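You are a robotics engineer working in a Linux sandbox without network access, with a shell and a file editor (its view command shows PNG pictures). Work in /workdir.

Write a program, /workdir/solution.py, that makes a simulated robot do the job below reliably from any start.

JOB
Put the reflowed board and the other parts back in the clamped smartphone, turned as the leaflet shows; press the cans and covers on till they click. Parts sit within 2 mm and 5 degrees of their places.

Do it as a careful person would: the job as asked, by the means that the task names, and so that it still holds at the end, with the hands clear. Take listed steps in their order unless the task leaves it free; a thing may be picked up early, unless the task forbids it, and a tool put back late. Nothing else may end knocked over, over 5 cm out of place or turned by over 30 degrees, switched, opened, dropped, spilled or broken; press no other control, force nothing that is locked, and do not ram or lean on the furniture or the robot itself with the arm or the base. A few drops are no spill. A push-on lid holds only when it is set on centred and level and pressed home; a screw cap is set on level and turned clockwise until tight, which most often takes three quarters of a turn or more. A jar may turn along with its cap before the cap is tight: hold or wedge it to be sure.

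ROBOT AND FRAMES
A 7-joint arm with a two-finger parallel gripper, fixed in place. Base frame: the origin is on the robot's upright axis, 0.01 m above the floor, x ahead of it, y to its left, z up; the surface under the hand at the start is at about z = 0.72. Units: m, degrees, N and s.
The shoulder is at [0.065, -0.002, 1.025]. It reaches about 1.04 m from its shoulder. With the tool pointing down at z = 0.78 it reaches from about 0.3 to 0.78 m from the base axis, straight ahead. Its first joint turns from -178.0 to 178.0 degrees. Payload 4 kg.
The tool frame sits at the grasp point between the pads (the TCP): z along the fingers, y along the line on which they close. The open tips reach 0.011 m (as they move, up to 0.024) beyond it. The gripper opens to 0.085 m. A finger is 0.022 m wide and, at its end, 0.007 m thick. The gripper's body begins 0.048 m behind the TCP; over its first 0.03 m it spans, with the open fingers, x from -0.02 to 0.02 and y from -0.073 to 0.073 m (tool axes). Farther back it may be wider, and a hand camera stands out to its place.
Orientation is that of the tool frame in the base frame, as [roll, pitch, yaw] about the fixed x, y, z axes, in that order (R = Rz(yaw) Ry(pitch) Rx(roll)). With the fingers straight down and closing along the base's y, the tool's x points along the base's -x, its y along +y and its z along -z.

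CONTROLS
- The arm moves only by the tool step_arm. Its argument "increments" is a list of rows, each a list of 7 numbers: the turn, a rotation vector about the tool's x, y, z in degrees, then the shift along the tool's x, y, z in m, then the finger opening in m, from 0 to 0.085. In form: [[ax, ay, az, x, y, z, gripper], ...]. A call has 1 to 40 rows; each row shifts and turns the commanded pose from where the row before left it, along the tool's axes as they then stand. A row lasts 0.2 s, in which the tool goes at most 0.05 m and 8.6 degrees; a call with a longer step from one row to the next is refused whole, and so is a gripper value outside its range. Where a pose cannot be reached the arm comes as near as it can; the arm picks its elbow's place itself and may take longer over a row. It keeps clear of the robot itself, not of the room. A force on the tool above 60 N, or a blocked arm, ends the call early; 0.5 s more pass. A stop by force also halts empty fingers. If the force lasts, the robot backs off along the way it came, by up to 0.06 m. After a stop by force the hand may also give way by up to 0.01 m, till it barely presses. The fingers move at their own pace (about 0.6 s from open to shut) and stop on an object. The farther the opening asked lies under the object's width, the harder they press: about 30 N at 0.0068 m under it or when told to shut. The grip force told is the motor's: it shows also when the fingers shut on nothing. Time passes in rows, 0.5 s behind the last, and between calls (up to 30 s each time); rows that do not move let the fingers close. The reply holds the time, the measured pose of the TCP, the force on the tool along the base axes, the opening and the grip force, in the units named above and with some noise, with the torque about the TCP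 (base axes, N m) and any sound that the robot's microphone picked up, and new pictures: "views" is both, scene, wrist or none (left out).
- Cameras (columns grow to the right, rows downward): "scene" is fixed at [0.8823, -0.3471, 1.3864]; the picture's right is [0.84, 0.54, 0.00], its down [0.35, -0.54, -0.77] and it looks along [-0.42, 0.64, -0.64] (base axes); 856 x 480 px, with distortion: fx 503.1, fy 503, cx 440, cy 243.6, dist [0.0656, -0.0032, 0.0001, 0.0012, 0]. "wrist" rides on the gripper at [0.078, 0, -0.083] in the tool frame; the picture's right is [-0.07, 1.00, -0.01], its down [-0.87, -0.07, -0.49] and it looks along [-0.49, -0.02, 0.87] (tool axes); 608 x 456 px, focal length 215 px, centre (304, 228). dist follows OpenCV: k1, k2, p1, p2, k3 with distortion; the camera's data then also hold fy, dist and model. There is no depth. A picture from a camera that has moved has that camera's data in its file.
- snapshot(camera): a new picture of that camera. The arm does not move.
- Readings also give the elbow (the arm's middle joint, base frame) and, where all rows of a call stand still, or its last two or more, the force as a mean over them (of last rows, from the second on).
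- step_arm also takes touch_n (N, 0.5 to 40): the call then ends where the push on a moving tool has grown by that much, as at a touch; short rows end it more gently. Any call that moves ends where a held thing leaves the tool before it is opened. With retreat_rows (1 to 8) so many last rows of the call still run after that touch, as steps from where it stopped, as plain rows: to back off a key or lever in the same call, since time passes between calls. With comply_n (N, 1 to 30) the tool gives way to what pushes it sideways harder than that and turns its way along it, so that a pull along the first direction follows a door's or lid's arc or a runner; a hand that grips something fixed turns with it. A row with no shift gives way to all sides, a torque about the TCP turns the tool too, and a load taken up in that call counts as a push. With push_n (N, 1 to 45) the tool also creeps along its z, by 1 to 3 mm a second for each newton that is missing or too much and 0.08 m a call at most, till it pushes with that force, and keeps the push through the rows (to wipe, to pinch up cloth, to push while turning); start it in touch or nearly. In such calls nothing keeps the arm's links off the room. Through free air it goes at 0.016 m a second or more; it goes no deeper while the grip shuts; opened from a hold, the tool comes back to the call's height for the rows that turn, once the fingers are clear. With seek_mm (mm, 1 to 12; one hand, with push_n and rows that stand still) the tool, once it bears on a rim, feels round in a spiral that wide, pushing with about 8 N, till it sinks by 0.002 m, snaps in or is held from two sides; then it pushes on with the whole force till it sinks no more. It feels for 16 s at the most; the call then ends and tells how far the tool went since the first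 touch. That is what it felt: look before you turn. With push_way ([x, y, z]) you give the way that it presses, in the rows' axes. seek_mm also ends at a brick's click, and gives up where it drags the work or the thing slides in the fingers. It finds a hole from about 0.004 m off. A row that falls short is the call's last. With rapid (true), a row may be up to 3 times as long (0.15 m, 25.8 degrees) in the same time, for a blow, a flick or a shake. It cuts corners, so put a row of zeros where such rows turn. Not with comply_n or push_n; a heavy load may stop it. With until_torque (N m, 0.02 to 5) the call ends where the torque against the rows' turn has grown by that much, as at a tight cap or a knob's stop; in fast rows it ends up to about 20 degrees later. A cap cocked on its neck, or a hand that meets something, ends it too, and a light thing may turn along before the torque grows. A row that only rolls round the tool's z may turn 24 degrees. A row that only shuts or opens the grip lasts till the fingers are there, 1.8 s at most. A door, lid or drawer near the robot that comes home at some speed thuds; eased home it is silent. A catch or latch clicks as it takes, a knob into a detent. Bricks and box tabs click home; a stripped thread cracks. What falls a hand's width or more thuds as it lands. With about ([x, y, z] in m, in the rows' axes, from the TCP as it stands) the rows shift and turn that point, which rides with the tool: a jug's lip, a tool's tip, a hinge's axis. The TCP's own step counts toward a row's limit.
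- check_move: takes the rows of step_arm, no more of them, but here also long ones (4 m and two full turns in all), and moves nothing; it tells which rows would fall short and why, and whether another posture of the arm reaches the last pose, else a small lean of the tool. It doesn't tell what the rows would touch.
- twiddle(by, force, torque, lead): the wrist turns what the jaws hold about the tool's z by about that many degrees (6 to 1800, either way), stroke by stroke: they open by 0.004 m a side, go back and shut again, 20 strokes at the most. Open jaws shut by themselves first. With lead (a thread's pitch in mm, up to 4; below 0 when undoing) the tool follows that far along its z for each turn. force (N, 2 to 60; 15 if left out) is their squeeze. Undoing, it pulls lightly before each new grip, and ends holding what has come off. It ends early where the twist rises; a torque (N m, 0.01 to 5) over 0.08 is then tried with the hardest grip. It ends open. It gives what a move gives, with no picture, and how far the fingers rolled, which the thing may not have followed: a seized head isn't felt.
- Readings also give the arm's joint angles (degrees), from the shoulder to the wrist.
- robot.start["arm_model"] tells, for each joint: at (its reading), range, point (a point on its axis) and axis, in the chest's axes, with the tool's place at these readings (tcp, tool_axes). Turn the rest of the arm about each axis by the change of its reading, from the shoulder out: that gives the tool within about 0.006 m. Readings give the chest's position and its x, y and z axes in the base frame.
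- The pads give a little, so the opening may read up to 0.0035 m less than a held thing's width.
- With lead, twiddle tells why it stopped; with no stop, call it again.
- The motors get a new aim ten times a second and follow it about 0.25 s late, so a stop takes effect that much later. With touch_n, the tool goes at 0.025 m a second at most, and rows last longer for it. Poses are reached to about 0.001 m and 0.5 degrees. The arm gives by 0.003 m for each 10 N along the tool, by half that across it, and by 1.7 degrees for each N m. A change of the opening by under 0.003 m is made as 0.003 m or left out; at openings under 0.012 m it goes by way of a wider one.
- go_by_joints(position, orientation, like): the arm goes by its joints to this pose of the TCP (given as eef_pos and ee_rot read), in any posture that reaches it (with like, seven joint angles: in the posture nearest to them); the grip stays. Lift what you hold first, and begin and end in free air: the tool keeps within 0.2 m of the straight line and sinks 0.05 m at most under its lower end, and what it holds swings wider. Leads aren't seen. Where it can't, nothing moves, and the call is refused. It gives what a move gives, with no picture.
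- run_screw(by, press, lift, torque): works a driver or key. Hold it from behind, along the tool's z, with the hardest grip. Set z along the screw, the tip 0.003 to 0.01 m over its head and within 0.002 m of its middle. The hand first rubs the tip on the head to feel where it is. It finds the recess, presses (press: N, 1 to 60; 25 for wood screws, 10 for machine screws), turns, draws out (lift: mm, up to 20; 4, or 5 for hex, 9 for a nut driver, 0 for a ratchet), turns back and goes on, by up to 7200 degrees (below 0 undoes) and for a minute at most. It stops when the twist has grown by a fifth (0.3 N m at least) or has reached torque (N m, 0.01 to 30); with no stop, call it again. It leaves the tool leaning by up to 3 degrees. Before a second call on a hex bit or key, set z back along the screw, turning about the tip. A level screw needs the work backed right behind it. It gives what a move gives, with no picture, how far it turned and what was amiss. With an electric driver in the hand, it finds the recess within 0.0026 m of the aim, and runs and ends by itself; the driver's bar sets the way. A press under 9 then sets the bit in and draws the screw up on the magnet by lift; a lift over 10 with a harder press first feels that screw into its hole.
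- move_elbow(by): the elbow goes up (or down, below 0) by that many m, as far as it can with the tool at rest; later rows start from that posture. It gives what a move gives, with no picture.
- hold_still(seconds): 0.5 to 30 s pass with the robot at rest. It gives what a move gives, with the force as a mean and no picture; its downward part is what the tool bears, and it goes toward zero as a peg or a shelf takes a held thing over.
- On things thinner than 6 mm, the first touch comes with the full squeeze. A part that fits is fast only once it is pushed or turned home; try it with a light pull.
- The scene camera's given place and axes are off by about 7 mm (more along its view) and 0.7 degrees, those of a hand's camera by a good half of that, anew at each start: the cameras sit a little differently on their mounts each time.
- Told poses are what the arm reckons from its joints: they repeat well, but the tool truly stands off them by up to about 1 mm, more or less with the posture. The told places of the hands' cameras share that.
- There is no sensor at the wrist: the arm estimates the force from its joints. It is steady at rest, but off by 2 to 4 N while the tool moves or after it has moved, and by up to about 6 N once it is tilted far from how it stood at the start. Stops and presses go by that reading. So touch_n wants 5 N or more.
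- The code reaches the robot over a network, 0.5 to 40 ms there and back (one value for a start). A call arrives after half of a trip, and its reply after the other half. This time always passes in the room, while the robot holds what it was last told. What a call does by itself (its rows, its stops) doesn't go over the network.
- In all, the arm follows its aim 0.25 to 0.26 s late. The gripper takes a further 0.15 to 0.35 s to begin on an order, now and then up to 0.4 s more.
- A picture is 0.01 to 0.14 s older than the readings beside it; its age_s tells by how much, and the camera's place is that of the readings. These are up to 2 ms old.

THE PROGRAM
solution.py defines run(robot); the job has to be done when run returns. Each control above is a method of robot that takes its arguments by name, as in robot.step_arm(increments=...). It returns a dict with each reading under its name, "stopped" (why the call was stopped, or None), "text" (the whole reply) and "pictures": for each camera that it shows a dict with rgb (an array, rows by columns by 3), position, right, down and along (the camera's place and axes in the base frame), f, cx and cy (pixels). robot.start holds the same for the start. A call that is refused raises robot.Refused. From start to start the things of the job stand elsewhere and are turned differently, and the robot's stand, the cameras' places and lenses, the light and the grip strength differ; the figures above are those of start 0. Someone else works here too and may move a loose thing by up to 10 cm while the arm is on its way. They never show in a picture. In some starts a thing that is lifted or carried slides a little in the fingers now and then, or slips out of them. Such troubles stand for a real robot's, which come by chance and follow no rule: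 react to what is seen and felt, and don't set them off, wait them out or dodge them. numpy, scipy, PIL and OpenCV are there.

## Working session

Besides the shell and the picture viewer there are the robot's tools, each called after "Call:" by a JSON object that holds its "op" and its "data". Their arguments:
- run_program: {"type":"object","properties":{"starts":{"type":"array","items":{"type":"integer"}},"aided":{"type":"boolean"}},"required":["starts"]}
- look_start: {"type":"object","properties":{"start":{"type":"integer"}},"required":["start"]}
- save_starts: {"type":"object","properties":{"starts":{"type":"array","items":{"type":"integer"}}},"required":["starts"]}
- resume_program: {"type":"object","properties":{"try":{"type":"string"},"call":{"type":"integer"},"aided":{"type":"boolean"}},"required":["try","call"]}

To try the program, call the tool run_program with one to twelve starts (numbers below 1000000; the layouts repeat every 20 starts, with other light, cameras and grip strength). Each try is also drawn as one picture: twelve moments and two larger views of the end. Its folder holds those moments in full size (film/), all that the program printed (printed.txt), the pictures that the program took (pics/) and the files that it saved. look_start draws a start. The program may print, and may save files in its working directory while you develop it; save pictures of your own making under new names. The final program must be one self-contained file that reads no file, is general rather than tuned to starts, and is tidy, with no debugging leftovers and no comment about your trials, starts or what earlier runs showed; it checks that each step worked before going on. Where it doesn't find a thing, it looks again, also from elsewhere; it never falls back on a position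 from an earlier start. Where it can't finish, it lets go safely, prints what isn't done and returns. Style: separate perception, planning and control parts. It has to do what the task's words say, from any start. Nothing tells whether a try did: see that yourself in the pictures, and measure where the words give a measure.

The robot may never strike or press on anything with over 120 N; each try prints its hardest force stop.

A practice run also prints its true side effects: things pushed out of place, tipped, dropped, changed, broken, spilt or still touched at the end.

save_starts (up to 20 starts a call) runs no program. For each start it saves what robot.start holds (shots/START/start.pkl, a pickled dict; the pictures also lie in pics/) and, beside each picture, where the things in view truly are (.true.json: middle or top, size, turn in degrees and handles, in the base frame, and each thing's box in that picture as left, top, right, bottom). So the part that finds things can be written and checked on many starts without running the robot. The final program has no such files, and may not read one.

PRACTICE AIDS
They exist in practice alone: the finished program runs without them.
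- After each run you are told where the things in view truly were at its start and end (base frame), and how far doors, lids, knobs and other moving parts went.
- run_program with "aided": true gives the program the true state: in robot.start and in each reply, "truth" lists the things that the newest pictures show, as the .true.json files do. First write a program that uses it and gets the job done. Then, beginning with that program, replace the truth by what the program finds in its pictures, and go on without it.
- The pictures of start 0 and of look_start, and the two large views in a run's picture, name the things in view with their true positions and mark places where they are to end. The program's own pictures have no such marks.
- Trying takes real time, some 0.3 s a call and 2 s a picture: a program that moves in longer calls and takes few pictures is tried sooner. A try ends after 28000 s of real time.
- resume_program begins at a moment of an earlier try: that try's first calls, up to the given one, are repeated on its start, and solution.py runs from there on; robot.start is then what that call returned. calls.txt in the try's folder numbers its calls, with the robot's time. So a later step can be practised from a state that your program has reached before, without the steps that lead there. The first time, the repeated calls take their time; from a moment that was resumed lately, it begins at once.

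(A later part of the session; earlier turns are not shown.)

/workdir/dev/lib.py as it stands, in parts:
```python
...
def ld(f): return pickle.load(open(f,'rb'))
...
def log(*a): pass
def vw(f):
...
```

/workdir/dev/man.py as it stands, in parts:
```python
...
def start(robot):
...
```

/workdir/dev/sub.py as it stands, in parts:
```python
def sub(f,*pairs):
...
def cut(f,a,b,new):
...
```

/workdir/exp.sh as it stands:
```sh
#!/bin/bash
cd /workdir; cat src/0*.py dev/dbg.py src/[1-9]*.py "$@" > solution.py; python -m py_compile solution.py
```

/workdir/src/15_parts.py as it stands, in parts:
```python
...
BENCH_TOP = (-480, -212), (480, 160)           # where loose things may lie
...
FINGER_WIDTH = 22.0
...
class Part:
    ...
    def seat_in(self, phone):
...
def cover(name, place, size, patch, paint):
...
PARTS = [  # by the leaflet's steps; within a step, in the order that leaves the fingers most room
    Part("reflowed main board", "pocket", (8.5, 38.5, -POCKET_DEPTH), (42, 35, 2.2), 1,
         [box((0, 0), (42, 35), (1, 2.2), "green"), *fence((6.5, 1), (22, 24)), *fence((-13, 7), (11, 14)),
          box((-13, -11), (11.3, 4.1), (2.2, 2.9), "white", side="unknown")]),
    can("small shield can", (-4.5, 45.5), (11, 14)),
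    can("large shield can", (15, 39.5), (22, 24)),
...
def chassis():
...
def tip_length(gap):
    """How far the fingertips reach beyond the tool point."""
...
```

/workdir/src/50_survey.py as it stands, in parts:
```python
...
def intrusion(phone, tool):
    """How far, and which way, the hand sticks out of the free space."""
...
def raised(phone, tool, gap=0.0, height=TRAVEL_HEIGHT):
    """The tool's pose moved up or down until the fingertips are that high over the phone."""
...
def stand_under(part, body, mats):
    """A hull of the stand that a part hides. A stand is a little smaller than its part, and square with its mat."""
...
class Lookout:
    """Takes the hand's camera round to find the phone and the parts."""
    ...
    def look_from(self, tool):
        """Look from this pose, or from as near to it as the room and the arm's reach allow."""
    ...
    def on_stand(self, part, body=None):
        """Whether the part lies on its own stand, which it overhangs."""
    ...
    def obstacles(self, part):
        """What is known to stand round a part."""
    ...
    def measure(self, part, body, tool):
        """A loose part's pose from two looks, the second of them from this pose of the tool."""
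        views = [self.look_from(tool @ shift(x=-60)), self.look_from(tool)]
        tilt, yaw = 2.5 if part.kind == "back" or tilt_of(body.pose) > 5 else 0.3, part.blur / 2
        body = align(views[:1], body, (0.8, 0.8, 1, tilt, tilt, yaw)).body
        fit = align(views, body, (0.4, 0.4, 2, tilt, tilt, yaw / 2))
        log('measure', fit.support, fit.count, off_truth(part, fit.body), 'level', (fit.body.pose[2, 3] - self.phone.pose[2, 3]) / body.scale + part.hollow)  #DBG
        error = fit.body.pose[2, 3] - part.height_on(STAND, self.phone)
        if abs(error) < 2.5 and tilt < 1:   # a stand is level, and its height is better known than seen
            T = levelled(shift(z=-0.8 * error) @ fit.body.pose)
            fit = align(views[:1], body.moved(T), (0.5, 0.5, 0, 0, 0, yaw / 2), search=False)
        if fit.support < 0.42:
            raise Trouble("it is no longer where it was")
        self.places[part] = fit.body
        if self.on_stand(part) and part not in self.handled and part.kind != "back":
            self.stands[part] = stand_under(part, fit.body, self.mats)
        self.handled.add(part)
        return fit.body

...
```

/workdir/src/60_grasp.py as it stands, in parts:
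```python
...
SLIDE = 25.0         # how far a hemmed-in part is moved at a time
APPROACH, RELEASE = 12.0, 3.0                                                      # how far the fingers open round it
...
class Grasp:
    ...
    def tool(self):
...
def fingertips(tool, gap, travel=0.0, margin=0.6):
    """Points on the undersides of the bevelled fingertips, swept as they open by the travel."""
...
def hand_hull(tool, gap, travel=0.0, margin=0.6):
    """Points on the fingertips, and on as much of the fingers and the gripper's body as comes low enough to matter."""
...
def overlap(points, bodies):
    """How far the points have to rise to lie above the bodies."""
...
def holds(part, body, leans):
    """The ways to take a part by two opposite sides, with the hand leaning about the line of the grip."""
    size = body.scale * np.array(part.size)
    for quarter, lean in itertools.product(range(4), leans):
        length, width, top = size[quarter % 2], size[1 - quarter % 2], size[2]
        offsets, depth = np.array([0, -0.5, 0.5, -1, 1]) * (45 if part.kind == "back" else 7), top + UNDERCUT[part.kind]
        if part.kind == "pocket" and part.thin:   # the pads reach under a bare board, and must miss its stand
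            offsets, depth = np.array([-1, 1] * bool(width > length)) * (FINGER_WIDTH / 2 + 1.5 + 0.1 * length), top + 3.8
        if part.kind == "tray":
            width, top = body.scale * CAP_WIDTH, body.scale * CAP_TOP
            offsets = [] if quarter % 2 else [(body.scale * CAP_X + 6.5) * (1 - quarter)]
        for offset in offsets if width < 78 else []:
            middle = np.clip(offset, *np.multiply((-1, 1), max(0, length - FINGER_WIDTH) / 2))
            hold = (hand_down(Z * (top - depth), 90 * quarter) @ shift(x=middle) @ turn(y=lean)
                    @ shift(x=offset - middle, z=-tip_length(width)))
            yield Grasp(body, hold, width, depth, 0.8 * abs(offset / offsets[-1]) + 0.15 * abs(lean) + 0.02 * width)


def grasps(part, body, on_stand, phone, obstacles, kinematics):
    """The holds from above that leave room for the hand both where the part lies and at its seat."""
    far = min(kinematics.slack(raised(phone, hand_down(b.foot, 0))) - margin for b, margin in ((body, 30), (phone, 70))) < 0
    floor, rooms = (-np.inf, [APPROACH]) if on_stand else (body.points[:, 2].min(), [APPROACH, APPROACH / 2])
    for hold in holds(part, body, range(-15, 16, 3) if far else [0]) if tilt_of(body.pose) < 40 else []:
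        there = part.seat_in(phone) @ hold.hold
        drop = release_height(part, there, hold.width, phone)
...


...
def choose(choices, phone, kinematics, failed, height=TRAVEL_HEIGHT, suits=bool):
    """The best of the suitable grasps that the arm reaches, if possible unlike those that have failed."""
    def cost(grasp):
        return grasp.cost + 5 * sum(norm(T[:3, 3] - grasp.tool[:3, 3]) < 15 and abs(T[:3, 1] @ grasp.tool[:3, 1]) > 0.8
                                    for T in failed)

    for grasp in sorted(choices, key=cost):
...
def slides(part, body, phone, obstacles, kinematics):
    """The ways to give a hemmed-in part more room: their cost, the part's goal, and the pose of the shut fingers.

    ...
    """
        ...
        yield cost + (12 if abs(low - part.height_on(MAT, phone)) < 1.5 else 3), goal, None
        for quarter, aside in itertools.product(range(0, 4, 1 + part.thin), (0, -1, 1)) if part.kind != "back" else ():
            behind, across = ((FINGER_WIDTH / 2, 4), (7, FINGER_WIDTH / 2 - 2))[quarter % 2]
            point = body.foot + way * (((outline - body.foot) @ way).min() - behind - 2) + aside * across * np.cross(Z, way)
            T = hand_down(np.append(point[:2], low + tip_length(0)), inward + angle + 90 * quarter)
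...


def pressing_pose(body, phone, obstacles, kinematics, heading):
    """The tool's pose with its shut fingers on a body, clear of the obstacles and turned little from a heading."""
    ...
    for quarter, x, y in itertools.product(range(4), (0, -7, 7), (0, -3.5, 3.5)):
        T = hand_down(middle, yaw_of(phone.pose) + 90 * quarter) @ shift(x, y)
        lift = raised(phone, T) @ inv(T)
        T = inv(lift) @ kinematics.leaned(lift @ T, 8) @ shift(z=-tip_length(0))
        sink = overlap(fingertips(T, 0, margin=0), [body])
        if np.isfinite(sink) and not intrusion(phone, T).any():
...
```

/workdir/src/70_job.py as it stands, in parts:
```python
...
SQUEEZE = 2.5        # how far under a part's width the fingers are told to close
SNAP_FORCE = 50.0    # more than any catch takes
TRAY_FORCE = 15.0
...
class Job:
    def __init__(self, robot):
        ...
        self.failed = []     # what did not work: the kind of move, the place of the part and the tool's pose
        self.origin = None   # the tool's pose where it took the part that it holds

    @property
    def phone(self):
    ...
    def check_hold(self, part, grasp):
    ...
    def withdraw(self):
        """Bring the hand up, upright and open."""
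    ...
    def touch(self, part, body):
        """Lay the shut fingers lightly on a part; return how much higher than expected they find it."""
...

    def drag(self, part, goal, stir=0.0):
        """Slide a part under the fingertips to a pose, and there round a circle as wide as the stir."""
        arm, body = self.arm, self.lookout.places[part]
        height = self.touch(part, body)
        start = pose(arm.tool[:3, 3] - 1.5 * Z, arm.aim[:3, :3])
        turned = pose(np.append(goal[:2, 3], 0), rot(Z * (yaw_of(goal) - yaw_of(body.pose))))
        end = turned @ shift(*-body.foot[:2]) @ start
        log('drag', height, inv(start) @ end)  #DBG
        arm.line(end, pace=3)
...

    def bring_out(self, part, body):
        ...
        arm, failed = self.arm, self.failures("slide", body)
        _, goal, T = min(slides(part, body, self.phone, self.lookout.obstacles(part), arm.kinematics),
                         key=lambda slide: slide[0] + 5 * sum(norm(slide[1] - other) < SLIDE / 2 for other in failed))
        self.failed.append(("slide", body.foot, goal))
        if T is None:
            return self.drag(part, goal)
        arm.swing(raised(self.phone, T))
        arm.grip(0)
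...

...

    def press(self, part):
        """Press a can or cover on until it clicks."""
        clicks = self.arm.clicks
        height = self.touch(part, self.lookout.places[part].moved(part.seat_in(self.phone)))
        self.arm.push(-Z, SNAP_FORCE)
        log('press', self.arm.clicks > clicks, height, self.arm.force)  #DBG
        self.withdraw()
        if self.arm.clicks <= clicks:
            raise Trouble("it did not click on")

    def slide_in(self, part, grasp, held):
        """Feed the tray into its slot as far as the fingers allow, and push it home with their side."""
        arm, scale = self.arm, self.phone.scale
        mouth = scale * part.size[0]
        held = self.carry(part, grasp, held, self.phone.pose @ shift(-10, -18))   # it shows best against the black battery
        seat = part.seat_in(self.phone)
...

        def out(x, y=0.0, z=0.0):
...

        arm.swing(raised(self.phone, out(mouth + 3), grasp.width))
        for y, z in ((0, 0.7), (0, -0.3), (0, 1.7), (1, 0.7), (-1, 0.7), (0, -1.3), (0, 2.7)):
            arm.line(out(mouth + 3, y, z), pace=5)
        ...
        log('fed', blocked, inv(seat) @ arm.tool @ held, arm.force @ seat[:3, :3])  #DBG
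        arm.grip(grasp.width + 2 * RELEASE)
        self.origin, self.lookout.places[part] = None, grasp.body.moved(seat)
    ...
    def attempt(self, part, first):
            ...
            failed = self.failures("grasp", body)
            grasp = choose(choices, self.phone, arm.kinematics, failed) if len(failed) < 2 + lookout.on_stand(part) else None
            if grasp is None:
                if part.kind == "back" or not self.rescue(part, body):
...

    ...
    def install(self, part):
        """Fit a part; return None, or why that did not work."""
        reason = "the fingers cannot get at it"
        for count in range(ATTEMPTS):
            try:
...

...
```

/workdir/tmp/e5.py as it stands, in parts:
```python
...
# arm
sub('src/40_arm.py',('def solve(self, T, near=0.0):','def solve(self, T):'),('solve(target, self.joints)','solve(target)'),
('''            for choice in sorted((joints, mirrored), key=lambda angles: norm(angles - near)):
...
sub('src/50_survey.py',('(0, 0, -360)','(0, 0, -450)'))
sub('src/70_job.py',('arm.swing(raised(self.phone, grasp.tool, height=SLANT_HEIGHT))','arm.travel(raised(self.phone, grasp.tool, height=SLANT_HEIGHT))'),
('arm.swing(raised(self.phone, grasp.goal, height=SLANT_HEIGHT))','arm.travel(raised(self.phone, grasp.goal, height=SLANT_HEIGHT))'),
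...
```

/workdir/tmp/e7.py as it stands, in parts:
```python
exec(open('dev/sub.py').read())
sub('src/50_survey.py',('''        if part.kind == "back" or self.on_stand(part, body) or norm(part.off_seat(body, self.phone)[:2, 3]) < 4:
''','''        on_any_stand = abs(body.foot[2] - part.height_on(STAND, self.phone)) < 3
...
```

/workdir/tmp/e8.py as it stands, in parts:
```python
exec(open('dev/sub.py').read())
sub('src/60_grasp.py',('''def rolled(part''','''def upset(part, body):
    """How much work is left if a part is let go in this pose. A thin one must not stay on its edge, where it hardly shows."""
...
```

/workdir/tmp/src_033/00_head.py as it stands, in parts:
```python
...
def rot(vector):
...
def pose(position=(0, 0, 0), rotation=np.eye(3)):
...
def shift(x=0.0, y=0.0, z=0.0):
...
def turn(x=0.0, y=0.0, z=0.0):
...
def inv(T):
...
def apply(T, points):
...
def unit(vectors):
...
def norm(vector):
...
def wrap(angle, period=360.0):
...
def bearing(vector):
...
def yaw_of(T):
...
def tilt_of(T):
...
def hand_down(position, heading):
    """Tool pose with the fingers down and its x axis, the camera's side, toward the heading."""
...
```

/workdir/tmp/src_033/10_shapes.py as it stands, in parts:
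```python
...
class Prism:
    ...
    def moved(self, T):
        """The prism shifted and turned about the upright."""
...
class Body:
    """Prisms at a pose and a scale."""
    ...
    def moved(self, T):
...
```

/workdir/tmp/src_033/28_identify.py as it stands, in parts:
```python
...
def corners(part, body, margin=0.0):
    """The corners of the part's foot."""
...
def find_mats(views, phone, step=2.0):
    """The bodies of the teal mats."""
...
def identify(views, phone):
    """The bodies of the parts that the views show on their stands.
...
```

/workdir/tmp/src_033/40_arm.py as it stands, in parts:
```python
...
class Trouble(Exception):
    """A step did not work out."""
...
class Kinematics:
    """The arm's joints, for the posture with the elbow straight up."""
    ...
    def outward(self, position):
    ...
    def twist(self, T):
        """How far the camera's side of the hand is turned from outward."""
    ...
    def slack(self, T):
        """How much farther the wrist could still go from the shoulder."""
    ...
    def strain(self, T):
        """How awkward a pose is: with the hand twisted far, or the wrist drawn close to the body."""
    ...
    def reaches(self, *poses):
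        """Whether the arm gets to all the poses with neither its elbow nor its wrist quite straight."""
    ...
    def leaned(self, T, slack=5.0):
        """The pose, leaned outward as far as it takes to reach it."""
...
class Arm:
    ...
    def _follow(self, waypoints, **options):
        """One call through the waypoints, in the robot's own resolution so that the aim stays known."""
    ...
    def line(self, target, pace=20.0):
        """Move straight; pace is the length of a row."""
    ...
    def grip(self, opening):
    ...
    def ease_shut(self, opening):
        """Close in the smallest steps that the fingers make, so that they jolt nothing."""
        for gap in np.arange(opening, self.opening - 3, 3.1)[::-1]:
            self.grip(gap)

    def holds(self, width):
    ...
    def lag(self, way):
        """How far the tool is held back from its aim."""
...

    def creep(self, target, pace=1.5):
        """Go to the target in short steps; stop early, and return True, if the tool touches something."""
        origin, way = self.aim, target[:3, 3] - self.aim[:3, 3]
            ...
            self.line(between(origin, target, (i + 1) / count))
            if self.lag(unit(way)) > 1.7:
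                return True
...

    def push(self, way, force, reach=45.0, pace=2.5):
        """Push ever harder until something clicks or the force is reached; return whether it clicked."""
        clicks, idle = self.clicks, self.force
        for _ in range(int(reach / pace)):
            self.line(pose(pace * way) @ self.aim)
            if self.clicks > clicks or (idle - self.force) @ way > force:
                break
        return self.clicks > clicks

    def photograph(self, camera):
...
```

View /workdir/tmp/k106.png

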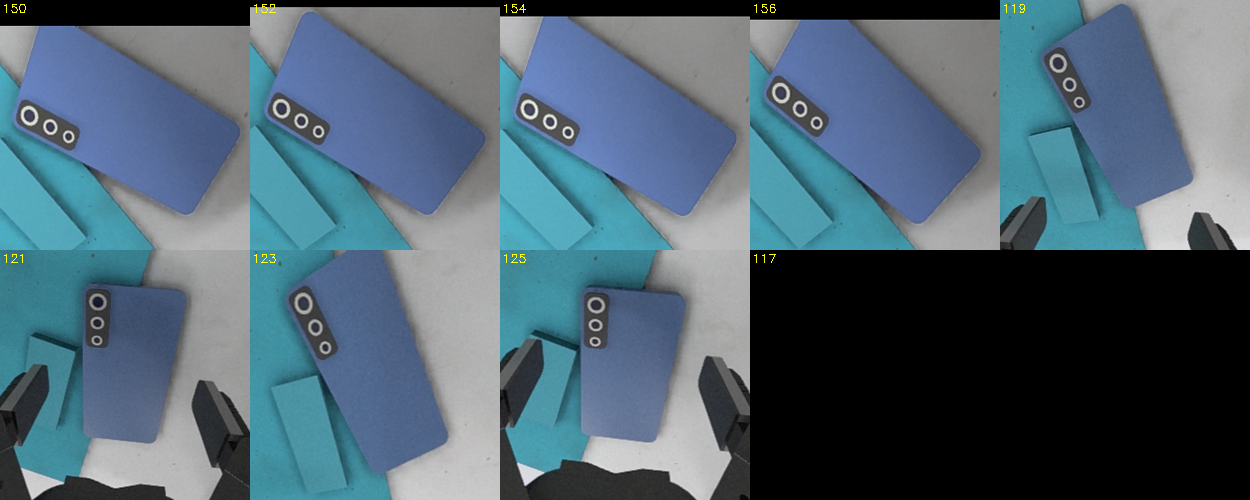

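```bash
cd /workdir && export OMP_NUM_THREADS=1; cp -r src tmp/src_035
python - <<'E'
exec(open('dev/sub.py').read())
sub('src/40_arm.py',
('''        for gap in np.arange(opening, self.opening - 3, 3.1)[::-1]:
            self.grip(gap)
''','''        for gap in np.arange(opening, self.opening - 3, 3.1 if opening > 12 else 3.7)[::-1]:
            self.grip(gap)
        if self.squeeze < 4:   # they may still be on their way
            self._follow([self.aim] * 5)
'''),
('''    def creep(self, target, pace=1.5):
        """Go to the target in short steps; stop early, and return True, if the tool touches something."""''','''    def creep(self, target, pace=1.5, give=1.7):
        """Go to the target in short steps; stop early, and return True, if something holds the tool back by the give."""'''),
('if self.lag(unit(way)) > 1.7:','if self.lag(unit(way)) > give:'),
('''        """Push ever harder until something clicks or the force is reached; return whether it clicked."""
        clicks, idle = self.clicks, self.force
        for _ in range(int(reach / pace)):
            self.line(pose(pace * way) @ self.aim)
            if self.clicks > clicks or (idle - self.force) @ way > force:
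                break
        return self.clicks > clicks
''','''        """Push ever harder until something clicks, the force is reached or the robot stops."""
        clicks, idle = self.clicks, self.force
        with contextlib.suppress(Trouble):
            for _ in range(int(reach / pace)):
                self.line(pose(pace * way) @ self.aim)
                if self.clicks > clicks or (idle - self.force) @ way > force or norm(self.force) > 49:
                    break
'''))
sub('src/60_grasp.py',
('(45 if part.kind == "back" else 7)','(52 if part.kind == "back" else 7)'),
('''            hold = (hand_down(Z * (top - depth), 90 * quarter) @ shift(x=middle) @ turn(y=lean)
                    @ shift(x=offset - middle, z=-tip_length(width)))
''','''            corner = np.sign(lean) * FINGER_WIDTH / 2 * (part.kind == "back")
            hold = (hand_down(Z * (top - depth), 90 * quarter) @ shift(x=middle) @ turn(y=lean)
                    @ shift(x=offset - middle + corner, z=-tip_length(width)))
'''),
('''    for hold in holds(part, body, range(-15, 16, 3) if far else [0]) if tilt_of(body.pose) < 40 else []:
''','''    most = far * (27 if part.kind == "back" else 15)
    for hold in holds(part, body, range(-most, most + 1, 3)) if tilt_of(body.pose) < 40 else []:
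'''),
('''        return grasp.cost + 5 * sum(norm(T[:3, 3] - grasp.tool[:3, 3]) < 15 and abs(T[:3, 1] @ grasp.tool[:3, 1]) > 0.8
                                    for T in failed)
''','''        alike = [T for T in failed if abs(T[:3, 1] @ grasp.tool[:3, 1]) > 0.8]
        return grasp.cost + sum(6 / (1 + (norm(T[:3, 3] - grasp.tool[:3, 3]) / 25) ** 2) for T in alike)
'''))
sub('src/50_survey.py',
('''        views = [self.look_from(tool @ shift(x=-60)), self.look_from(tool)]
        tilt, yaw''','''        views = [self.look_from(pose(-60 * tool[:3, 0] * (1, 1, 0)) @ tool), self.look_from(tool)]
        tilt, yaw'''))
cut('src/70_job.py','    def press(self, part):','    def slide_in(','''    def press(self, part):
        """Press a can or cover on until it clicks: in the middle, and if need be toward each side."""
        for x, y in (0, 0), (0, -0.25), (0, 0.25), (0.25, 0), (-0.25, 0):
            spot = part.seat_in(self.phone) @ shift(x * part.size[0], y * part.size[1])
            log('feel', x, y,  #DBG
            self.touch(part, self.lookout.places[part].moved(spot))
            )  #DBG
            self.arm.push(-Z, SNAP_FORCE)
            log('press', self.arm.clicks > self.clicks, self.arm.tool[2, 3] + tip_length(0) - spot[2, 3] - part.size[2] * self.phone.scale, self.arm.force)  #DBG
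            self.withdraw()
            if self.arm.clicks > self.clicks:
                return
        raise Trouble("it did not click on")

''')
sub('src/70_job.py',
('SNAP_FORCE = 50.0    # more than any catch takes','SNAP_FORCE = 45.0    # as much as any catch takes'),
('''        self.origin = None   # the tool's pose where it took the part that it holds
''','''        self.origin = None   # the tool's pose where it took the part that it holds
        self.clicks = 0      # those heard before the part in hand was begun
'''),
('''        reason = "the fingers cannot get at it"
''','''        reason, self.clicks = "the fingers cannot get at it", self.arm.clicks
'''))
cut('src/70_job.py','        for y, z in ((0, 0.7)','        arm.grip(grasp.width + 2 * RELEASE)','''        for y, z in (0, 0.4), (0, -0.7), (0, 1.5), (1, 0.4), (-1, 0.4), (0, 2.6), (0, -1.8):
            arm.line(out(mouth + 3, y, z), pace=5)
            if not arm.creep(out(mouth - 4, y, z)):
                arm.creep(out(6, y, z), pace=2.5, give=4)
            log('feed', y, z, inv(seat) @ arm.tool @ held, arm.force @ seat[:3, :3])  #DBG
            self.check_hold(part, grasp)
            if (inv(seat) @ arm.tool @ held)[0, 3] < 0.6 * mouth:
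                break
        else:
            arm.line(out(mouth + 3), pace=5)
            raise Trouble("it does not go into its slot")
''')
E
cat dev/sub.py; sed -n '/    def press/,/    def attempt/p' src/70_job.py | head -60
cat > tmp/g3.py <<'E'
exec(open('/workdir/dev/lib.py').read())
for run in sys.argv[1:]:
    views=[vw(f) for f in sorted(glob.glob(f'runs/{run}/[0-9]*.pkl'))[8:16]]; PT,S=views[0].o['phone']
    K=Kinematics(ld(f"shots/{int(run.split('start')[1])%20}/start.pkl")); L=Lookout(None); L.phone=Body(chassis(),PT,S); L.places=identify(views,L.phone); L.mats=find_mats(views,L.phone)
    L.stands={p:stand_under(p,b,L.mats) for p,b in L.places.items() if p.kind!='back'}
    p=PARTS[-1]; b=L.places[p]; L.places={p:b}; t0=time.time(); g=choose(grasps(p,b,L.on_stand(p),L.phone,L.obstacles(p),K),L.phone,K,[])
    print(run,round(K.slack(raised(L.phone,hand_down(b.foot,0)))),round(wrap(yaw_of(b.pose)+90-K.outward(b.foot),180)),g and (g.hold[:2,3].round(),round(180-tilt_of(g.hold)),round(g.depth,1),round(g.cost,1),round(K.twist(g.tool)),round(K.twist(g.goal))),round(time.time()-t0,1))
E
python tmp/g3.py 035_start96 035_start93 035_start95 035_start87
```

```text
def sub(f,*pairs):
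    s=open(f).read()
    for a,b in pairs:
        assert a in s,(f,a); s=s.replace(a,b)
    open(f,'w').write(s)
def cut(f,a,b,new):
    s=open(f).read(); i=s.index(a); j=s.index(b,i+1) if b else len(s); open(f,'w').write(s[:i]+new+s[j:])
    def press(self, part):
        """Press a can or cover on until it clicks: in the middle, and if need be toward each side."""
        for x, y in (0, 0), (0, -0.25), (0, 0.25), (0.25, 0), (-0.25, 0):
            spot = part.seat_in(self.phone) @ shift(x * part.size[0], y * part.size[1])
            log('feel', x, y,  #DBG
            self.touch(part, self.lookout.places[part].moved(spot))
            )  #DBG
            self.arm.push(-Z, SNAP_FORCE)
            log('press', self.arm.clicks > self.clicks, self.arm.tool[2, 3] + tip_length(0) - spot[2, 3] - part.size[2] * self.phone.scale, self.arm.force)  #DBG
            self.withdraw()
            if self.arm.clicks > self.clicks:
                return
        raise Trouble("it did not click on")

    def slide_in(self, part, grasp, held):
        """Feed the tray into its slot as far as the fingers allow, and push it home with their side."""
        arm, scale = self.arm, self.phone.scale
        mouth = scale * part.size[0]
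        held = self.carry(part, grasp, held, self.phone.pose @ shift(-10, -18))   # it shows best against the black battery
        seat = part.seat_in(self.phone)
        home = levelled(seat @ inv(held))
        home = pose(apply(seat, -X * mouth / 2) - apply(home @ held, -X * mouth / 2)) @ home

        def out(x, y=0.0, z=0.0):
            return pose(seat[:3, :3] @ (x, y, z)) @ home

        arm.swing(raised(self.phone, out(mouth + 3), grasp.width))
        for y, z in (0, 0.4), (0, -0.7), (0, 1.5), (1, 0.4), (-1, 0.4), (0, 2.6), (0, -1.8):
            arm.line(out(mouth + 3, y, z), pace=5)
            if not arm.creep(out(mouth - 4, y, z)):
                arm.creep(out(6, y, z), pace=2.5, give=4)
            log('feed', y, z, inv(seat) @ arm.tool @ held, arm.force @ seat[:3, :3])  #DBG
            self.check_hold(part, grasp)
            if (inv(seat) @ arm.tool @ held)[0, 3] < 0.6 * mouth:
                break
        else:
            arm.line(out(mouth + 3), pace=5)
            raise Trouble("it does not go into its slot")
        arm.grip(grasp.width + 2 * RELEASE)
        self.origin, self.lookout.places[part] = None, grasp.body.moved(seat)
        arm.line(pose(9 * seat[:3, 0]) @ arm.aim, pace=5)
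        arm.grip(0)
        arm.push(-seat[:3, 0], TRAY_FORCE)
        proud = (inv(seat) @ arm.tool)[0, 3] - FINGER_WIDTH / 2 - scale * (CAP_X + 0.9)
        log('pushed', proud, arm.force @ seat[:3, :3])  #DBG
        arm.line(pose(arm.tool[:3, 3] + 6 * seat[:3, 0], arm.aim[:3, :3]), pace=5)
        self.withdraw()
        if not -1.9 < proud < 0.7:
            raise Trouble("it is not flush in its slot")

    def attempt(self, part, first):
035_start96 -41 69 None 1.0
035_start93 -58 -15 (array([ -0., -19.]), 12, np.float64(6.1), np.float64(4.6), -15, 17) 0.8
035_start95 126 30 (array([ 0., 52.]), 0, np.float64(6.2), np.float64(3.2), 28, -19) 0.0
035_start87 21 35 (array([ -0., -52.]), 0, np.float64(6.1), np.float64(3.5), 37, 23) 0.9
```

```bash
cd /workdir && export OMP_NUM_THREADS=1; python - <<'E'
exec(open('dev/sub.py').read())
sub('src/70_job.py',
('''    def drag(self, part, goal, stir=0.0):
        """Slide a part under the fingertips to a pose, and there round a circle as wide as the stir."""
        arm, body = self.arm, self.lookout.places[part]
        height = self.touch(part, body)
''','''    def drag(self, part, goal, stir=0.0, aside=(0, 0, 0)):
        """Slide a part under the fingertips to a pose, and there round a circle as wide as the stir."""
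        arm, body = self.arm, self.lookout.places[part]
        self.touch(part, body.moved(pose(aside) @ body.pose))
'''),
("log('drag', height, inv(start) @ end)","log('drag', 0.0, inv(start) @ end)"),
('''        if T is None:
            return self.drag(part, goal)
''','''        if T is None:   # a cover that leans on a mat slides best where it bears on the smooth bench
            lowest = min(corners(part, body), key=lambda corner: corner[2])
            return self.drag(part, goal, aside=0.6 * (lowest - body.foot) * (part.kind == "back"))
'''),
('''            grasp = choose(choices, self.phone, arm.kinematics, failed) if len(failed) < 2 + lookout.on_stand(part) else None
''','''            patience = 5 if part.kind == "back" else 2 + lookout.on_stand(part)
            grasp = choose(choices, self.phone, arm.kinematics, failed) if len(failed) < patience else None
'''))
E
cat > dev/only.py <<'E'


# only some parts
_install = Job.install
def install(self, part):
    return _install(self, part) if any(k in part.name for k in ONLY) else None
Job.install = install
ONLY = ('tray', 'back')
TRAY_FORCE = 40.0
E
./exp.sh dev/only.py
```

```text
(no output)
```

Call:
{"op": "run_program", "data": {"starts": [96,56,95], "aided": true}}

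```text
start 96: the program ran to its end; ended at 469 s after 285 calls; force stops 0; side effects: none; picture: runs/036_start96/film.png
truly, at the start (base frame, m): reflowed main board middle [0.47, 0.444, 0.749], turned -63.0 degrees; main camera middle [0.426, 0.401, 0.75], turned 151.0 degrees; wide camera middle [0.397, 0.446, 0.75], turned 129.0 degrees; macro camera middle [0.371, 0.482, 0.75], turned 100.0 degrees; earpiece middle [0.298, 0.494, 0.749], turned -47.0 degrees; coin motor middle [0.327, 0.453, 0.749], turned -55.0 degrees; audio jack middle [0.355, 0.415, 0.749], turned -172.0 degrees; loudspeaker middle [0.381, 0.372, 0.749], turned -64.0 degrees; port board middle [0.329, 0.342, 0.749], turned 151.0 degrees; phone battery middle [0.729, 0.281, 0.749], turned 148.0 degrees; card tray middle [0.61, 0.145, 0.748], turned 147.0 degrees; large shield can middle [0.435, 0.498, 0.747], turned 131.0 degrees; small shield can middle [0.399, 0.549, 0.747], turned -153.0 degrees; board cover middle [0.665, 0.204, 0.746], turned -33.0 degrees; lower cover middle [0.276, 0.412, 0.746], turned -49.0 degrees; back cover middle [0.827, 0.093, 0.741], turned -14.0 degrees
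truly, at the end (base frame, m): reflowed main board middle [0.47, 0.444, 0.749], turned -63.0 degrees; main camera middle [0.426, 0.401, 0.75], turned 151.0 degrees; wide camera middle [0.397, 0.446, 0.75], turned 129.0 degrees; audio jack middle [0.355, 0.415, 0.749], turned -172.0 degrees; loudspeaker middle [0.381, 0.372, 0.749], turned -64.0 degrees; port board middle [0.329, 0.342, 0.749], turned 151.0 degrees; phone battery middle [0.729, 0.281, 0.749], turned 148.0 degrees; board cover middle [0.665, 0.204, 0.746], turned -33.0 degrees; back cover middle [0.825, 0.103, 0.741], turned -11.0 degrees; blue parts board middle [0.719, 0.187, 0.74], turned -39.0 degrees; screen cloth middle [1.076, -0.067, 0.942], its own corners [[1.065, 0.076, 0.943], [0.936, -0.074, 0.943], [1.086, -0.204, 0.943], [1.215, -0.055, 0.943]], 100% lying open; leaflet middle [0.747, 0.504, 0.871], turned -43.0 degrees
Not done: the back cover is not fitted, because the fingers cannot get at it.

start 56: the program ran to its end; ended at 433 s after 277 calls; force stops 0; side effects: none; picture: runs/036_start56/film.png
truly, at the start (base frame, m): reflowed main board middle [0.47, 0.444, 0.749], turned -63.0 degrees; main camera middle [0.426, 0.401, 0.75], turned 151.0 degrees; wide camera middle [0.397, 0.446, 0.75], turned 129.0 degrees; earpiece middle [0.298, 0.494, 0.749], turned -47.0 degrees; audio jack middle [0.355, 0.415, 0.749], turned -172.0 degrees; loudspeaker middle [0.381, 0.372, 0.749], turned -64.0 degrees; port board middle [0.329, 0.342, 0.749], turned 151.0 degrees; phone battery middle [0.729, 0.281, 0.749], turned 148.0 degrees; card tray middle [0.61, 0.145, 0.748], turned 147.0 degrees; large shield can middle [0.435, 0.498, 0.747], turned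 131.0 degrees; small shield can middle [0.399, 0.549, 0.747], turned -153.0 degrees; board cover middle [0.665, 0.204, 0.746], turned -33.0 degrees; lower cover middle [0.276, 0.412, 0.746], turned -49.0 degrees; back cover middle [0.827, 0.093, 0.741], turned -14.0 degrees; blue parts board middle [0.357, 0.444, 0.74], turned -55.0 degrees
truly, at the end (base frame, m): reflowed main board middle [0.47, 0.444, 0.749], turned -63.0 degrees; main camera middle [0.426, 0.401, 0.75], turned 151.0 degrees; wide camera middle [0.397, 0.446, 0.75], turned 129.0 degrees; macro camera middle [0.371, 0.482, 0.75], turned 100.0 degrees; coin motor middle [0.327, 0.453, 0.749], turned -55.0 degrees; audio jack middle [0.355, 0.415, 0.749], turned -172.0 degrees; loudspeaker middle [0.381, 0.372, 0.749], turned -64.0 degrees; port board middle [0.329, 0.342, 0.749], turned 151.0 degrees; phone battery middle [0.729, 0.281, 0.749], turned 148.0 degrees; card tray middle [0.592, 0.332, 0.759], turned -43.0 degrees; large shield can middle [0.435, 0.498, 0.747], turned 131.0 degrees; small shield can middle [0.399, 0.549, 0.747], turned -153.0 degrees; board cover middle [0.665, 0.204, 0.746], turned -33.0 degrees; lower cover middle [0.276, 0.412, 0.746], turned -49.0 degrees; back cover middle [0.552, 0.32, 0.765], turned -43.0 degrees; blue parts board middle [0.719, 0.187, 0.74], turned -39.0 degrees

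start 95: the program ran to its end; ended at 254 s after 179 calls; force stops 0; side effects: none; picture: runs/036_start95/film.png
truly, at the start (base frame, m): reflowed main board middle [0.608, 0.334, 0.741], turned 45.0 degrees; main camera middle [0.489, 0.353, 0.743], turned 66.0 degrees; wide camera middle [0.579, 0.431, 0.742], turned 67.0 degrees; macro camera middle [0.563, 0.386, 0.742], turned -150.0 degrees; earpiece middle [0.546, 0.501, 0.741], turned -103.0 degrees; coin motor middle [0.528, 0.453, 0.741], turned 77.0 degrees; audio jack middle [0.509, 0.405, 0.742], turned -25.0 degrees; loudspeaker middle [0.542, 0.335, 0.742], turned -123.0 degrees; port board middle [0.427, 0.387, 0.742], turned -77.0 degrees; phone battery middle [0.684, 0.03, 0.742], turned 109.0 degrees; card tray middle [0.493, 0.015, 0.74], turned 97.0 degrees; large shield can middle [0.629, 0.387, 0.739], turned 74.0 degrees; small shield can middle [0.651, 0.446, 0.739], turned 157.0 degrees; board cover middle [0.586, 0.016, 0.739], turned 81.0 degrees; lower cover middle [0.463, 0.47, 0.739], turned -115.0 degrees; back cover middle [0.646, -0.152, 0.734], turned -74.0 degrees
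truly, at the end (base frame, m): reflowed main board middle [0.608, 0.334, 0.741], turned 45.0 degrees; main camera middle [0.489, 0.353, 0.743], turned 66.0 degrees; wide camera middle [0.579, 0.431, 0.742], turned 67.0 degrees; macro camera middle [0.563, 0.386, 0.742], turned -150.0 degrees; earpiece middle [0.546, 0.501, 0.741], turned -103.0 degrees; coin motor middle [0.528, 0.453, 0.741], turned 77.0 degrees; audio jack middle [0.509, 0.405, 0.742], turned -25.0 degrees; loudspeaker middle [0.542, 0.335, 0.742], turned -123.0 degrees; port board middle [0.427, 0.387, 0.742], turned -77.0 degrees; phone battery middle [0.681, 0.03, 0.742], turned 109.0 degrees; large shield can middle [0.629, 0.387, 0.739], turned 74.0 degrees; small shield can middle [0.651, 0.446, 0.739], turned 157.0 degrees; board cover middle [0.584, 0.016, 0.739], turned 81.0 degrees; lower cover middle [0.463, 0.47, 0.739], turned -115.0 degrees; back cover middle [0.595, 0.187, 0.758], turned -92.0 degrees; blue parts board middle [0.538, 0.422, 0.733], turned -111.0 degrees
```

```bash
cd /workdir && export OMP_NUM_THREADS=1; for s in 96 56 95; do grep -h " feed \| pushed \|heard\| press " runs/036_start$s/log.txt | cut -c1-110; python dev/st.py 036_start$s back 2>&1 | cut -c1-900; grep -h " drag \| grasp " runs/036_start$s/log.txt | cut -d' ' -f1,2,4-8 | tr '\n' ';'; echo; done; n=$(grep -m1 " drag " runs/036_start96/log.txt | cut -d/ -f1); python tmp/cl.py 036_start96 $((n-3))-$((n+2)) | cut -c1-120
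```

```text
78/20 feed 0 0.4 [25.85 -0.39 0.23 -0.26 1.58 0.02] [2 -1.83 -0.6]
90/20 feed 0 -0.7 [6.08 -0.25 -1.22 -0.16 1.69 0.02] [-0.39 -1.05 -1.4]
111/20 pushed -1.541 [34.75 5.24 -1.93]
96 BACK COVER #23 @357,22,-29 t3 q1.0 see5 drag0|#25 @355,22,-29 t3 q1.0 see4 drag0|#27 @356,21,-29 t3 q1.0 see4 drag0|#29 @355,21,-29 t3 q1.0 see4 drag0|#31 @355,20,-29 t3 q1.0 see4 drag0|#33 @350,32,-29 t3 q1.0 see4 drag0|#35 @349,30,-29 t3 q1.0 see4 drag0|#37 @348,30,-29 t3 q1.0 see4 drag0|#39 @348,29,-29 t3 q0.9 see4 drag0|#41 @348,30,-29 t3 q1.0 see4 drag0|#43 @348,29,-29 t3 q0.9 see4 drag0
54/17 grasp -0 18.81] 180 lean 0;123/21 drag [-18.92 -15.75 -4.33 0 0;138/23 drag [-4.18 -24.4 -3.49 0 0;152/25 drag [-24.8 0.27 -3.15 0 0;166/27 drag [12.52 -21.62 -1.01 0 0;181/29 drag [-19.05 16.18 -0.5 0 0;196/31 drag [23.35 -8.73 1.94 0 0;210/33 drag [-19.08 -15.44 -4.76 0 0;225/35 drag [-4.47 -24.3 -3.83 0 0;239/37 drag [-24.75 0.65 -3.47 0 0;253/39 drag [12.22 -21.78 -1.1 0 0;267/41 drag [-18.82 16.44 -0.55 0 0;281/43 drag [23.19 -9.09 2.14 0 0;
80/20 feed 0 0.4 [5.55 -0.15 0.32 -0 0.06 -0] [0.37 0.48 1.6]
101/20 pushed -1.335 [32.96 5.74 2.46]
270/44   ! heard: snap
270/44 press True 46.722 [-4.2 -3.6 21.7]
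56 BACK COVER #23 @354,19,-29 t3 q1.0 see4 drag0|#25 @353,20,-29 t3 q1.0 see4 drag0|#27 @353,18,-29 t3 q0.9 see5 drag0|#29 @352,20,-29 t3 q1.0 see3 drag0|#31 @357,19,-29 t3 q1.0 see4 drag0|#33 @366,-1,-29 t3 q1.0 see4 drag0|#35 @360,-12,-29 t3 q0.9 see4 grasp(d6.0) !a pose is out of reach|#39 q1.0 see4 grasp(d5.0) tch-1.4
49/17 grasp 0 18.81] 180 lean 0;114/21 drag [-18.78 -15.79 -4.76 0 0;129/23 drag [-4.06 -24.42 -3.49 0 0;144/25 drag [-24.8 0.14 -3.15 0 0;159/27 drag [12.63 -21.55 -1.01 0 0;174/29 drag [-4.5 24.48 2.39 0 0;188/31 drag [-23.4 8.54 -2.14 0 0;203/33 drag [-18.39 -16.48 -3.9 0 0;210/35 grasp 53.94 20.92] 90 lean 27.;222/39 grasp 29.03 21.8] 90 lean 24.;
82/20 feed 0 0.4 [5.67 -0.1 0.35 0.19 -0.21 0.04] [0.48 0.81 -1.3]
103/20 pushed -1.138 [38.04 -8.6 4.87]
172/30   ! heard: snap
172/30 press True 46.703 [-4.9 -3.8 17.2]
95 BACK COVER #25 @328,57,-29 t5 q1.0 see6 grasp(d6.2)
50/17 grasp 0 18.82] 180 lean 0;108/21 grasp 26 17.29] 90 lean 0;128/25 grasp 52 17.29] 90 lean 8.54e-07;
scale 0.996
120 [392.1  -4.4 -18.1] head 90 slant 10 err [-0.4  0.4  0.2] F [0.1 0.9 1. ] 0.0 31.1 
121 [392.5  -4.2 -19.9] head 90 slant 10 err [ 0.1  0.3 -0.1] F [-0.7  0.6  1.2] 0.0 31.0 
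122 [392.3  -4.3 -20.7] head 90 slant 10 err [-0.2  0.3  0.6] F [-0.8  1.3  1.7] 0.0 30.6 
123 [392.3  -4.3 -20.9] head 90 slant 10 err [-0.2  0.3  1.9] F [-1.7  1.3  3.7] 0.0 30.6 
124 [377.2 -23.1 -21.3] head 90 slant 10 err [ 0.9 -0.3  1.1] F [ 1.8 -0.7  3.4] 0.0 31.1 
125 [376.5 -23.2  15.4] head 90 slant 10 err [0.2 0.2 0.4] F [-1.2  0.7 -1.4] 0.0 31.6 
```

```bash
cd /workdir && export OMP_NUM_THREADS=1; python - <<'E'
exec(open('dev/sub.py').read())
sub('src/70_job.py',
('def drag(self, part, goal, stir=0.0, aside=(0, 0, 0)):','def drag(self, part, goal, stir=0.0):'),
('self.touch(part, body.moved(pose(aside) @ body.pose))','self.touch(part, body)'),
('''        if T is None:   # a cover that leans on a mat slides best where it bears on the smooth bench
            lowest = min(corners(part, body), key=lambda corner: corner[2])
            return self.drag(part, goal, aside=0.6 * (lowest - body.foot) * (part.kind == "back"))
''','''        if T is None:
            return self.drag(part, goal)
'''),
('''        _, goal, T = min(slides(part, body, self.phone, self.lookout.obstacles(part), arm.kinematics),
                         key=lambda slide: slide[0] + 5 * sum(norm(slide[1] - other) < SLIDE / 2 for other in failed))
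''','''        ways = (nudges if part.kind == "back" else slides)(part, body, self.phone, self.lookout.obstacles(part), arm.kinematics)
        _, goal, T = min(ways, key=lambda way: way[0] + 5 * sum(norm(way[1] - other) < SLIDE / 2 for other in failed))
'''),
("self.arm.tool[2, 3] + tip_length(0) - spot","self.arm.tool[2, 3] - tip_length(0) - spot"))
sub('src/60_grasp.py',
('far * (27 if','far * (21 if'),
(''' if part.kind != "back" else ():
            behind, across''',''':
            behind, across'''),
('''def pressing_pose(''','''def nudges(part, body, phone, obstacles, kinematics):
    """The same for the back cover. It is pushed along its length, or by its nearer end toward the robot if it lies far off."""
    far = kinematics.slack(raised(phone, hand_down(body.foot, 0))) < 30
    outward = rot(Z * kinematics.outward(body.foot)) @ X
    yield 12, pose(-SLIDE * outward) @ body.pose, None
    for quarter, aside, flip in itertools.product(range(4) if far else (1, 3), (-0.35, 0.35), (0, 180)):
        frame, size = body.pose @ turn(z=90 * quarter), body.scale * np.array(part.size)
        way = unit(frame[:3, 0] * (1, 1, 0))
        point = apply(frame, (-(size[quarter % 2] + FINGER_WIDTH) / 2 - 5, aside * size[1] * (1 - quarter % 2), 1))
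        T = within_reach(hand_down(point, bearing(way) + flip), phone, kinematics)
        T = shift(z=max(0, *(overlap(hand_hull(pose(step * way) @ T, 0), obstacles) for step in (0, SLIDE)))) @ T
        place = apply(inv(phone.pose), body.foot + 2 * SLIDE * way)[:2]
        cost = 2 * way @ outward + (point - body.foot) @ outward / 100 + norm(place - np.clip(place, *BENCH_TOP))
        if fingertips(T, 0)[:, 2].min() < point[2] + 4 and not intrusion(phone, T).any() and kinematics.reaches(T, raised(phone, T)):
            yield cost + kinematics.strain(T), pose(SLIDE * way) @ body.pose, T


def within_reach(T, phone, kinematics):
    """The tool's pose with its shut fingertips at this pose, leaned outward as far as the arm needs to come from above."""
    lift = raised(phone, T) @ inv(T)
    return inv(lift) @ kinematics.leaned(lift @ T, 8) @ shift(z=-tip_length(0))


def pressing_pose('''),
('''        T = hand_down(middle, yaw_of(phone.pose) + 90 * quarter) @ shift(x, y)
        lift = raised(phone, T) @ inv(T)
        T = inv(lift) @ kinematics.leaned(lift @ T, 8) @ shift(z=-tip_length(0))
''','''        T = within_reach(hand_down(middle, yaw_of(phone.pose) + 90 * quarter) @ shift(x, y), phone, kinematics)
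'''))
sub('dev/only.py',("ONLY = ('tray', 'back')\nTRAY_FORCE = 40.0","ONLY = ('back',)"))
E
cat >> tmp/g3.py <<'E'
    for c,goal,T in sorted(nudges(p,b,L.phone,L.obstacles(p),K),key=lambda w:w[0])[:4]: print('   ',round(c,2),T is not None and (apply(inv(b.pose)@T,Z*23.8).round(),round(180-tilt_of(T)),round(K.twist(T))))
E
python tmp/g3.py 035_start96 035_start95; ./exp.sh dev/only.py
```

```text
035_start96 -41 69 None 0.8
    -1.22 (array([49., 49.,  5.]), 22, -22)
    -0.92 (array([ 49., -49.,   6.]), 15, 164)
    -0.6 (array([49., 49.,  5.]), 22, 158)
    -0.32 (array([-0., 86.,  4.]), 16, 62)
035_start95 126 30 (array([ 0., 52.]), 0, np.float64(6.2), np.float64(3.2), 28, -19) 0.0
    -0.38 (array([-0., 88.,  1.]), 0, -154)
    -0.38 (array([-0., 88.,  1.]), 0, -154)
    1.0 (array([  0., -88.,   1.]), 0, 35)
    1.0 (array([  0., -88.,   1.]), 0, 35)
```

Call:
{"op": "run_program", "data": {"starts": [96,56], "aided": true}}

```text
start 96: the program ran to its end; ended at 244 s after 179 calls; force stops 0; side effects: none; picture: runs/037_start96/film.png
truly, at the start (base frame, m): reflowed main board middle [0.47, 0.444, 0.749], turned -63.0 degrees; main camera middle [0.426, 0.401, 0.75], turned 151.0 degrees; wide camera middle [0.397, 0.446, 0.75], turned 129.0 degrees; macro camera middle [0.371, 0.482, 0.75], turned 100.0 degrees; earpiece middle [0.298, 0.494, 0.749], turned -47.0 degrees; coin motor middle [0.327, 0.453, 0.749], turned -55.0 degrees; audio jack middle [0.355, 0.415, 0.749], turned -172.0 degrees; loudspeaker middle [0.381, 0.372, 0.749], turned -64.0 degrees; port board middle [0.329, 0.342, 0.749], turned 151.0 degrees; phone battery middle [0.729, 0.281, 0.749], turned 148.0 degrees; card tray middle [0.61, 0.145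, 0.748], turned 147.0 degrees; large shield can middle [0.435, 0.498, 0.747], turned 131.0 degrees; small shield can middle [0.399, 0.549, 0.747], turned -153.0 degrees; board cover middle [0.665, 0.204, 0.746], turned -33.0 degrees; lower cover middle [0.276, 0.412, 0.746], turned -49.0 degrees; back cover middle [0.827, 0.093, 0.741], turned -14.0 degrees
truly, at the end (base frame, m): reflowed main board middle [0.47, 0.444, 0.749], turned -63.0 degrees; main camera middle [0.426, 0.401, 0.75], turned 151.0 degrees; wide camera middle [0.397, 0.446, 0.75], turned 129.0 degrees; audio jack middle [0.355, 0.415, 0.749], turned -172.0 degrees; loudspeaker middle [0.381, 0.372, 0.749], turned -64.0 degrees; port board middle [0.329, 0.342, 0.749], turned 151.0 degrees; phone battery middle [0.706, 0.291, 0.749], turned 149.0 degrees; card tray middle [0.59, 0.153, 0.748], turned 147.0 degrees; large shield can middle [0.435, 0.498, 0.747], turned 131.0 degrees; board cover middle [0.645, 0.212, 0.746], turned -32.0 degrees; lower cover middle [0.276, 0.412, 0.746], turned -49.0 degrees; back cover middle [0.552, 0.32, 0.765], turned -43.0 degrees; blue parts board middle [0.698, 0.197, 0.74], turned -38.0 degrees; blue parts board middle [0.357, 0.444, 0.74], turned -55.0 degrees; leaflet middle [0.747, 0.504, 0.871], turned -43.0 degrees

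start 56: the program ran to its end; ended at 244 s after 178 calls; force stops 1, the hardest at 60 N; side effects: none; picture: runs/037_start56/film.png
truly, at the start (base frame, m): reflowed main board middle [0.47, 0.444, 0.749], turned -63.0 degrees; main camera middle [0.426, 0.401, 0.75], turned 151.0 degrees; wide camera middle [0.397, 0.446, 0.75], turned 129.0 degrees; earpiece middle [0.298, 0.494, 0.749], turned -47.0 degrees; audio jack middle [0.355, 0.415, 0.749], turned -172.0 degrees; loudspeaker middle [0.381, 0.372, 0.749], turned -64.0 degrees; port board middle [0.329, 0.342, 0.749], turned 151.0 degrees; phone battery middle [0.729, 0.281, 0.749], turned 148.0 degrees; card tray middle [0.61, 0.145, 0.748], turned 147.0 degrees; large shield can middle [0.435, 0.498, 0.747], turned 131.0 degrees; small shield can middle [0.399, 0.549, 0.747], turned -153.0 degrees; board cover middle [0.665, 0.204, 0.746], turned -33.0 degrees; lower cover middle [0.276, 0.412, 0.746], turned -49.0 degrees; back cover middle [0.827, 0.093, 0.741], turned -14.0 degrees; blue parts board middle [0.357, 0.444, 0.74], turned -55.0 degrees
truly, at the end (base frame, m): reflowed main board middle [0.47, 0.444, 0.749], turned -63.0 degrees; main camera middle [0.426, 0.401, 0.75], turned 151.0 degrees; wide camera middle [0.397, 0.446, 0.75], turned 129.0 degrees; macro camera middle [0.371, 0.482, 0.75], turned 100.0 degrees; coin motor middle [0.327, 0.453, 0.749], turned -55.0 degrees; audio jack middle [0.355, 0.415, 0.749], turned -172.0 degrees; loudspeaker middle [0.381, 0.372, 0.749], turned -64.0 degrees; port board middle [0.329, 0.342, 0.749], turned 151.0 degrees; phone battery middle [0.705, 0.294, 0.749], turned 149.0 degrees; card tray middle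 [0.588, 0.155, 0.748], turned 147.0 degrees; large shield can middle [0.435, 0.498, 0.747], turned 131.0 degrees; small shield can middle [0.399, 0.549, 0.747], turned -153.0 degrees; board cover middle [0.643, 0.215, 0.746], turned -32.0 degrees; lower cover middle [0.276, 0.412, 0.746], turned -49.0 degrees; back cover middle [0.552, 0.32, 0.765], turned -43.0 degrees; blue parts board middle [0.696, 0.2, 0.74], turned -38.0 degrees
```

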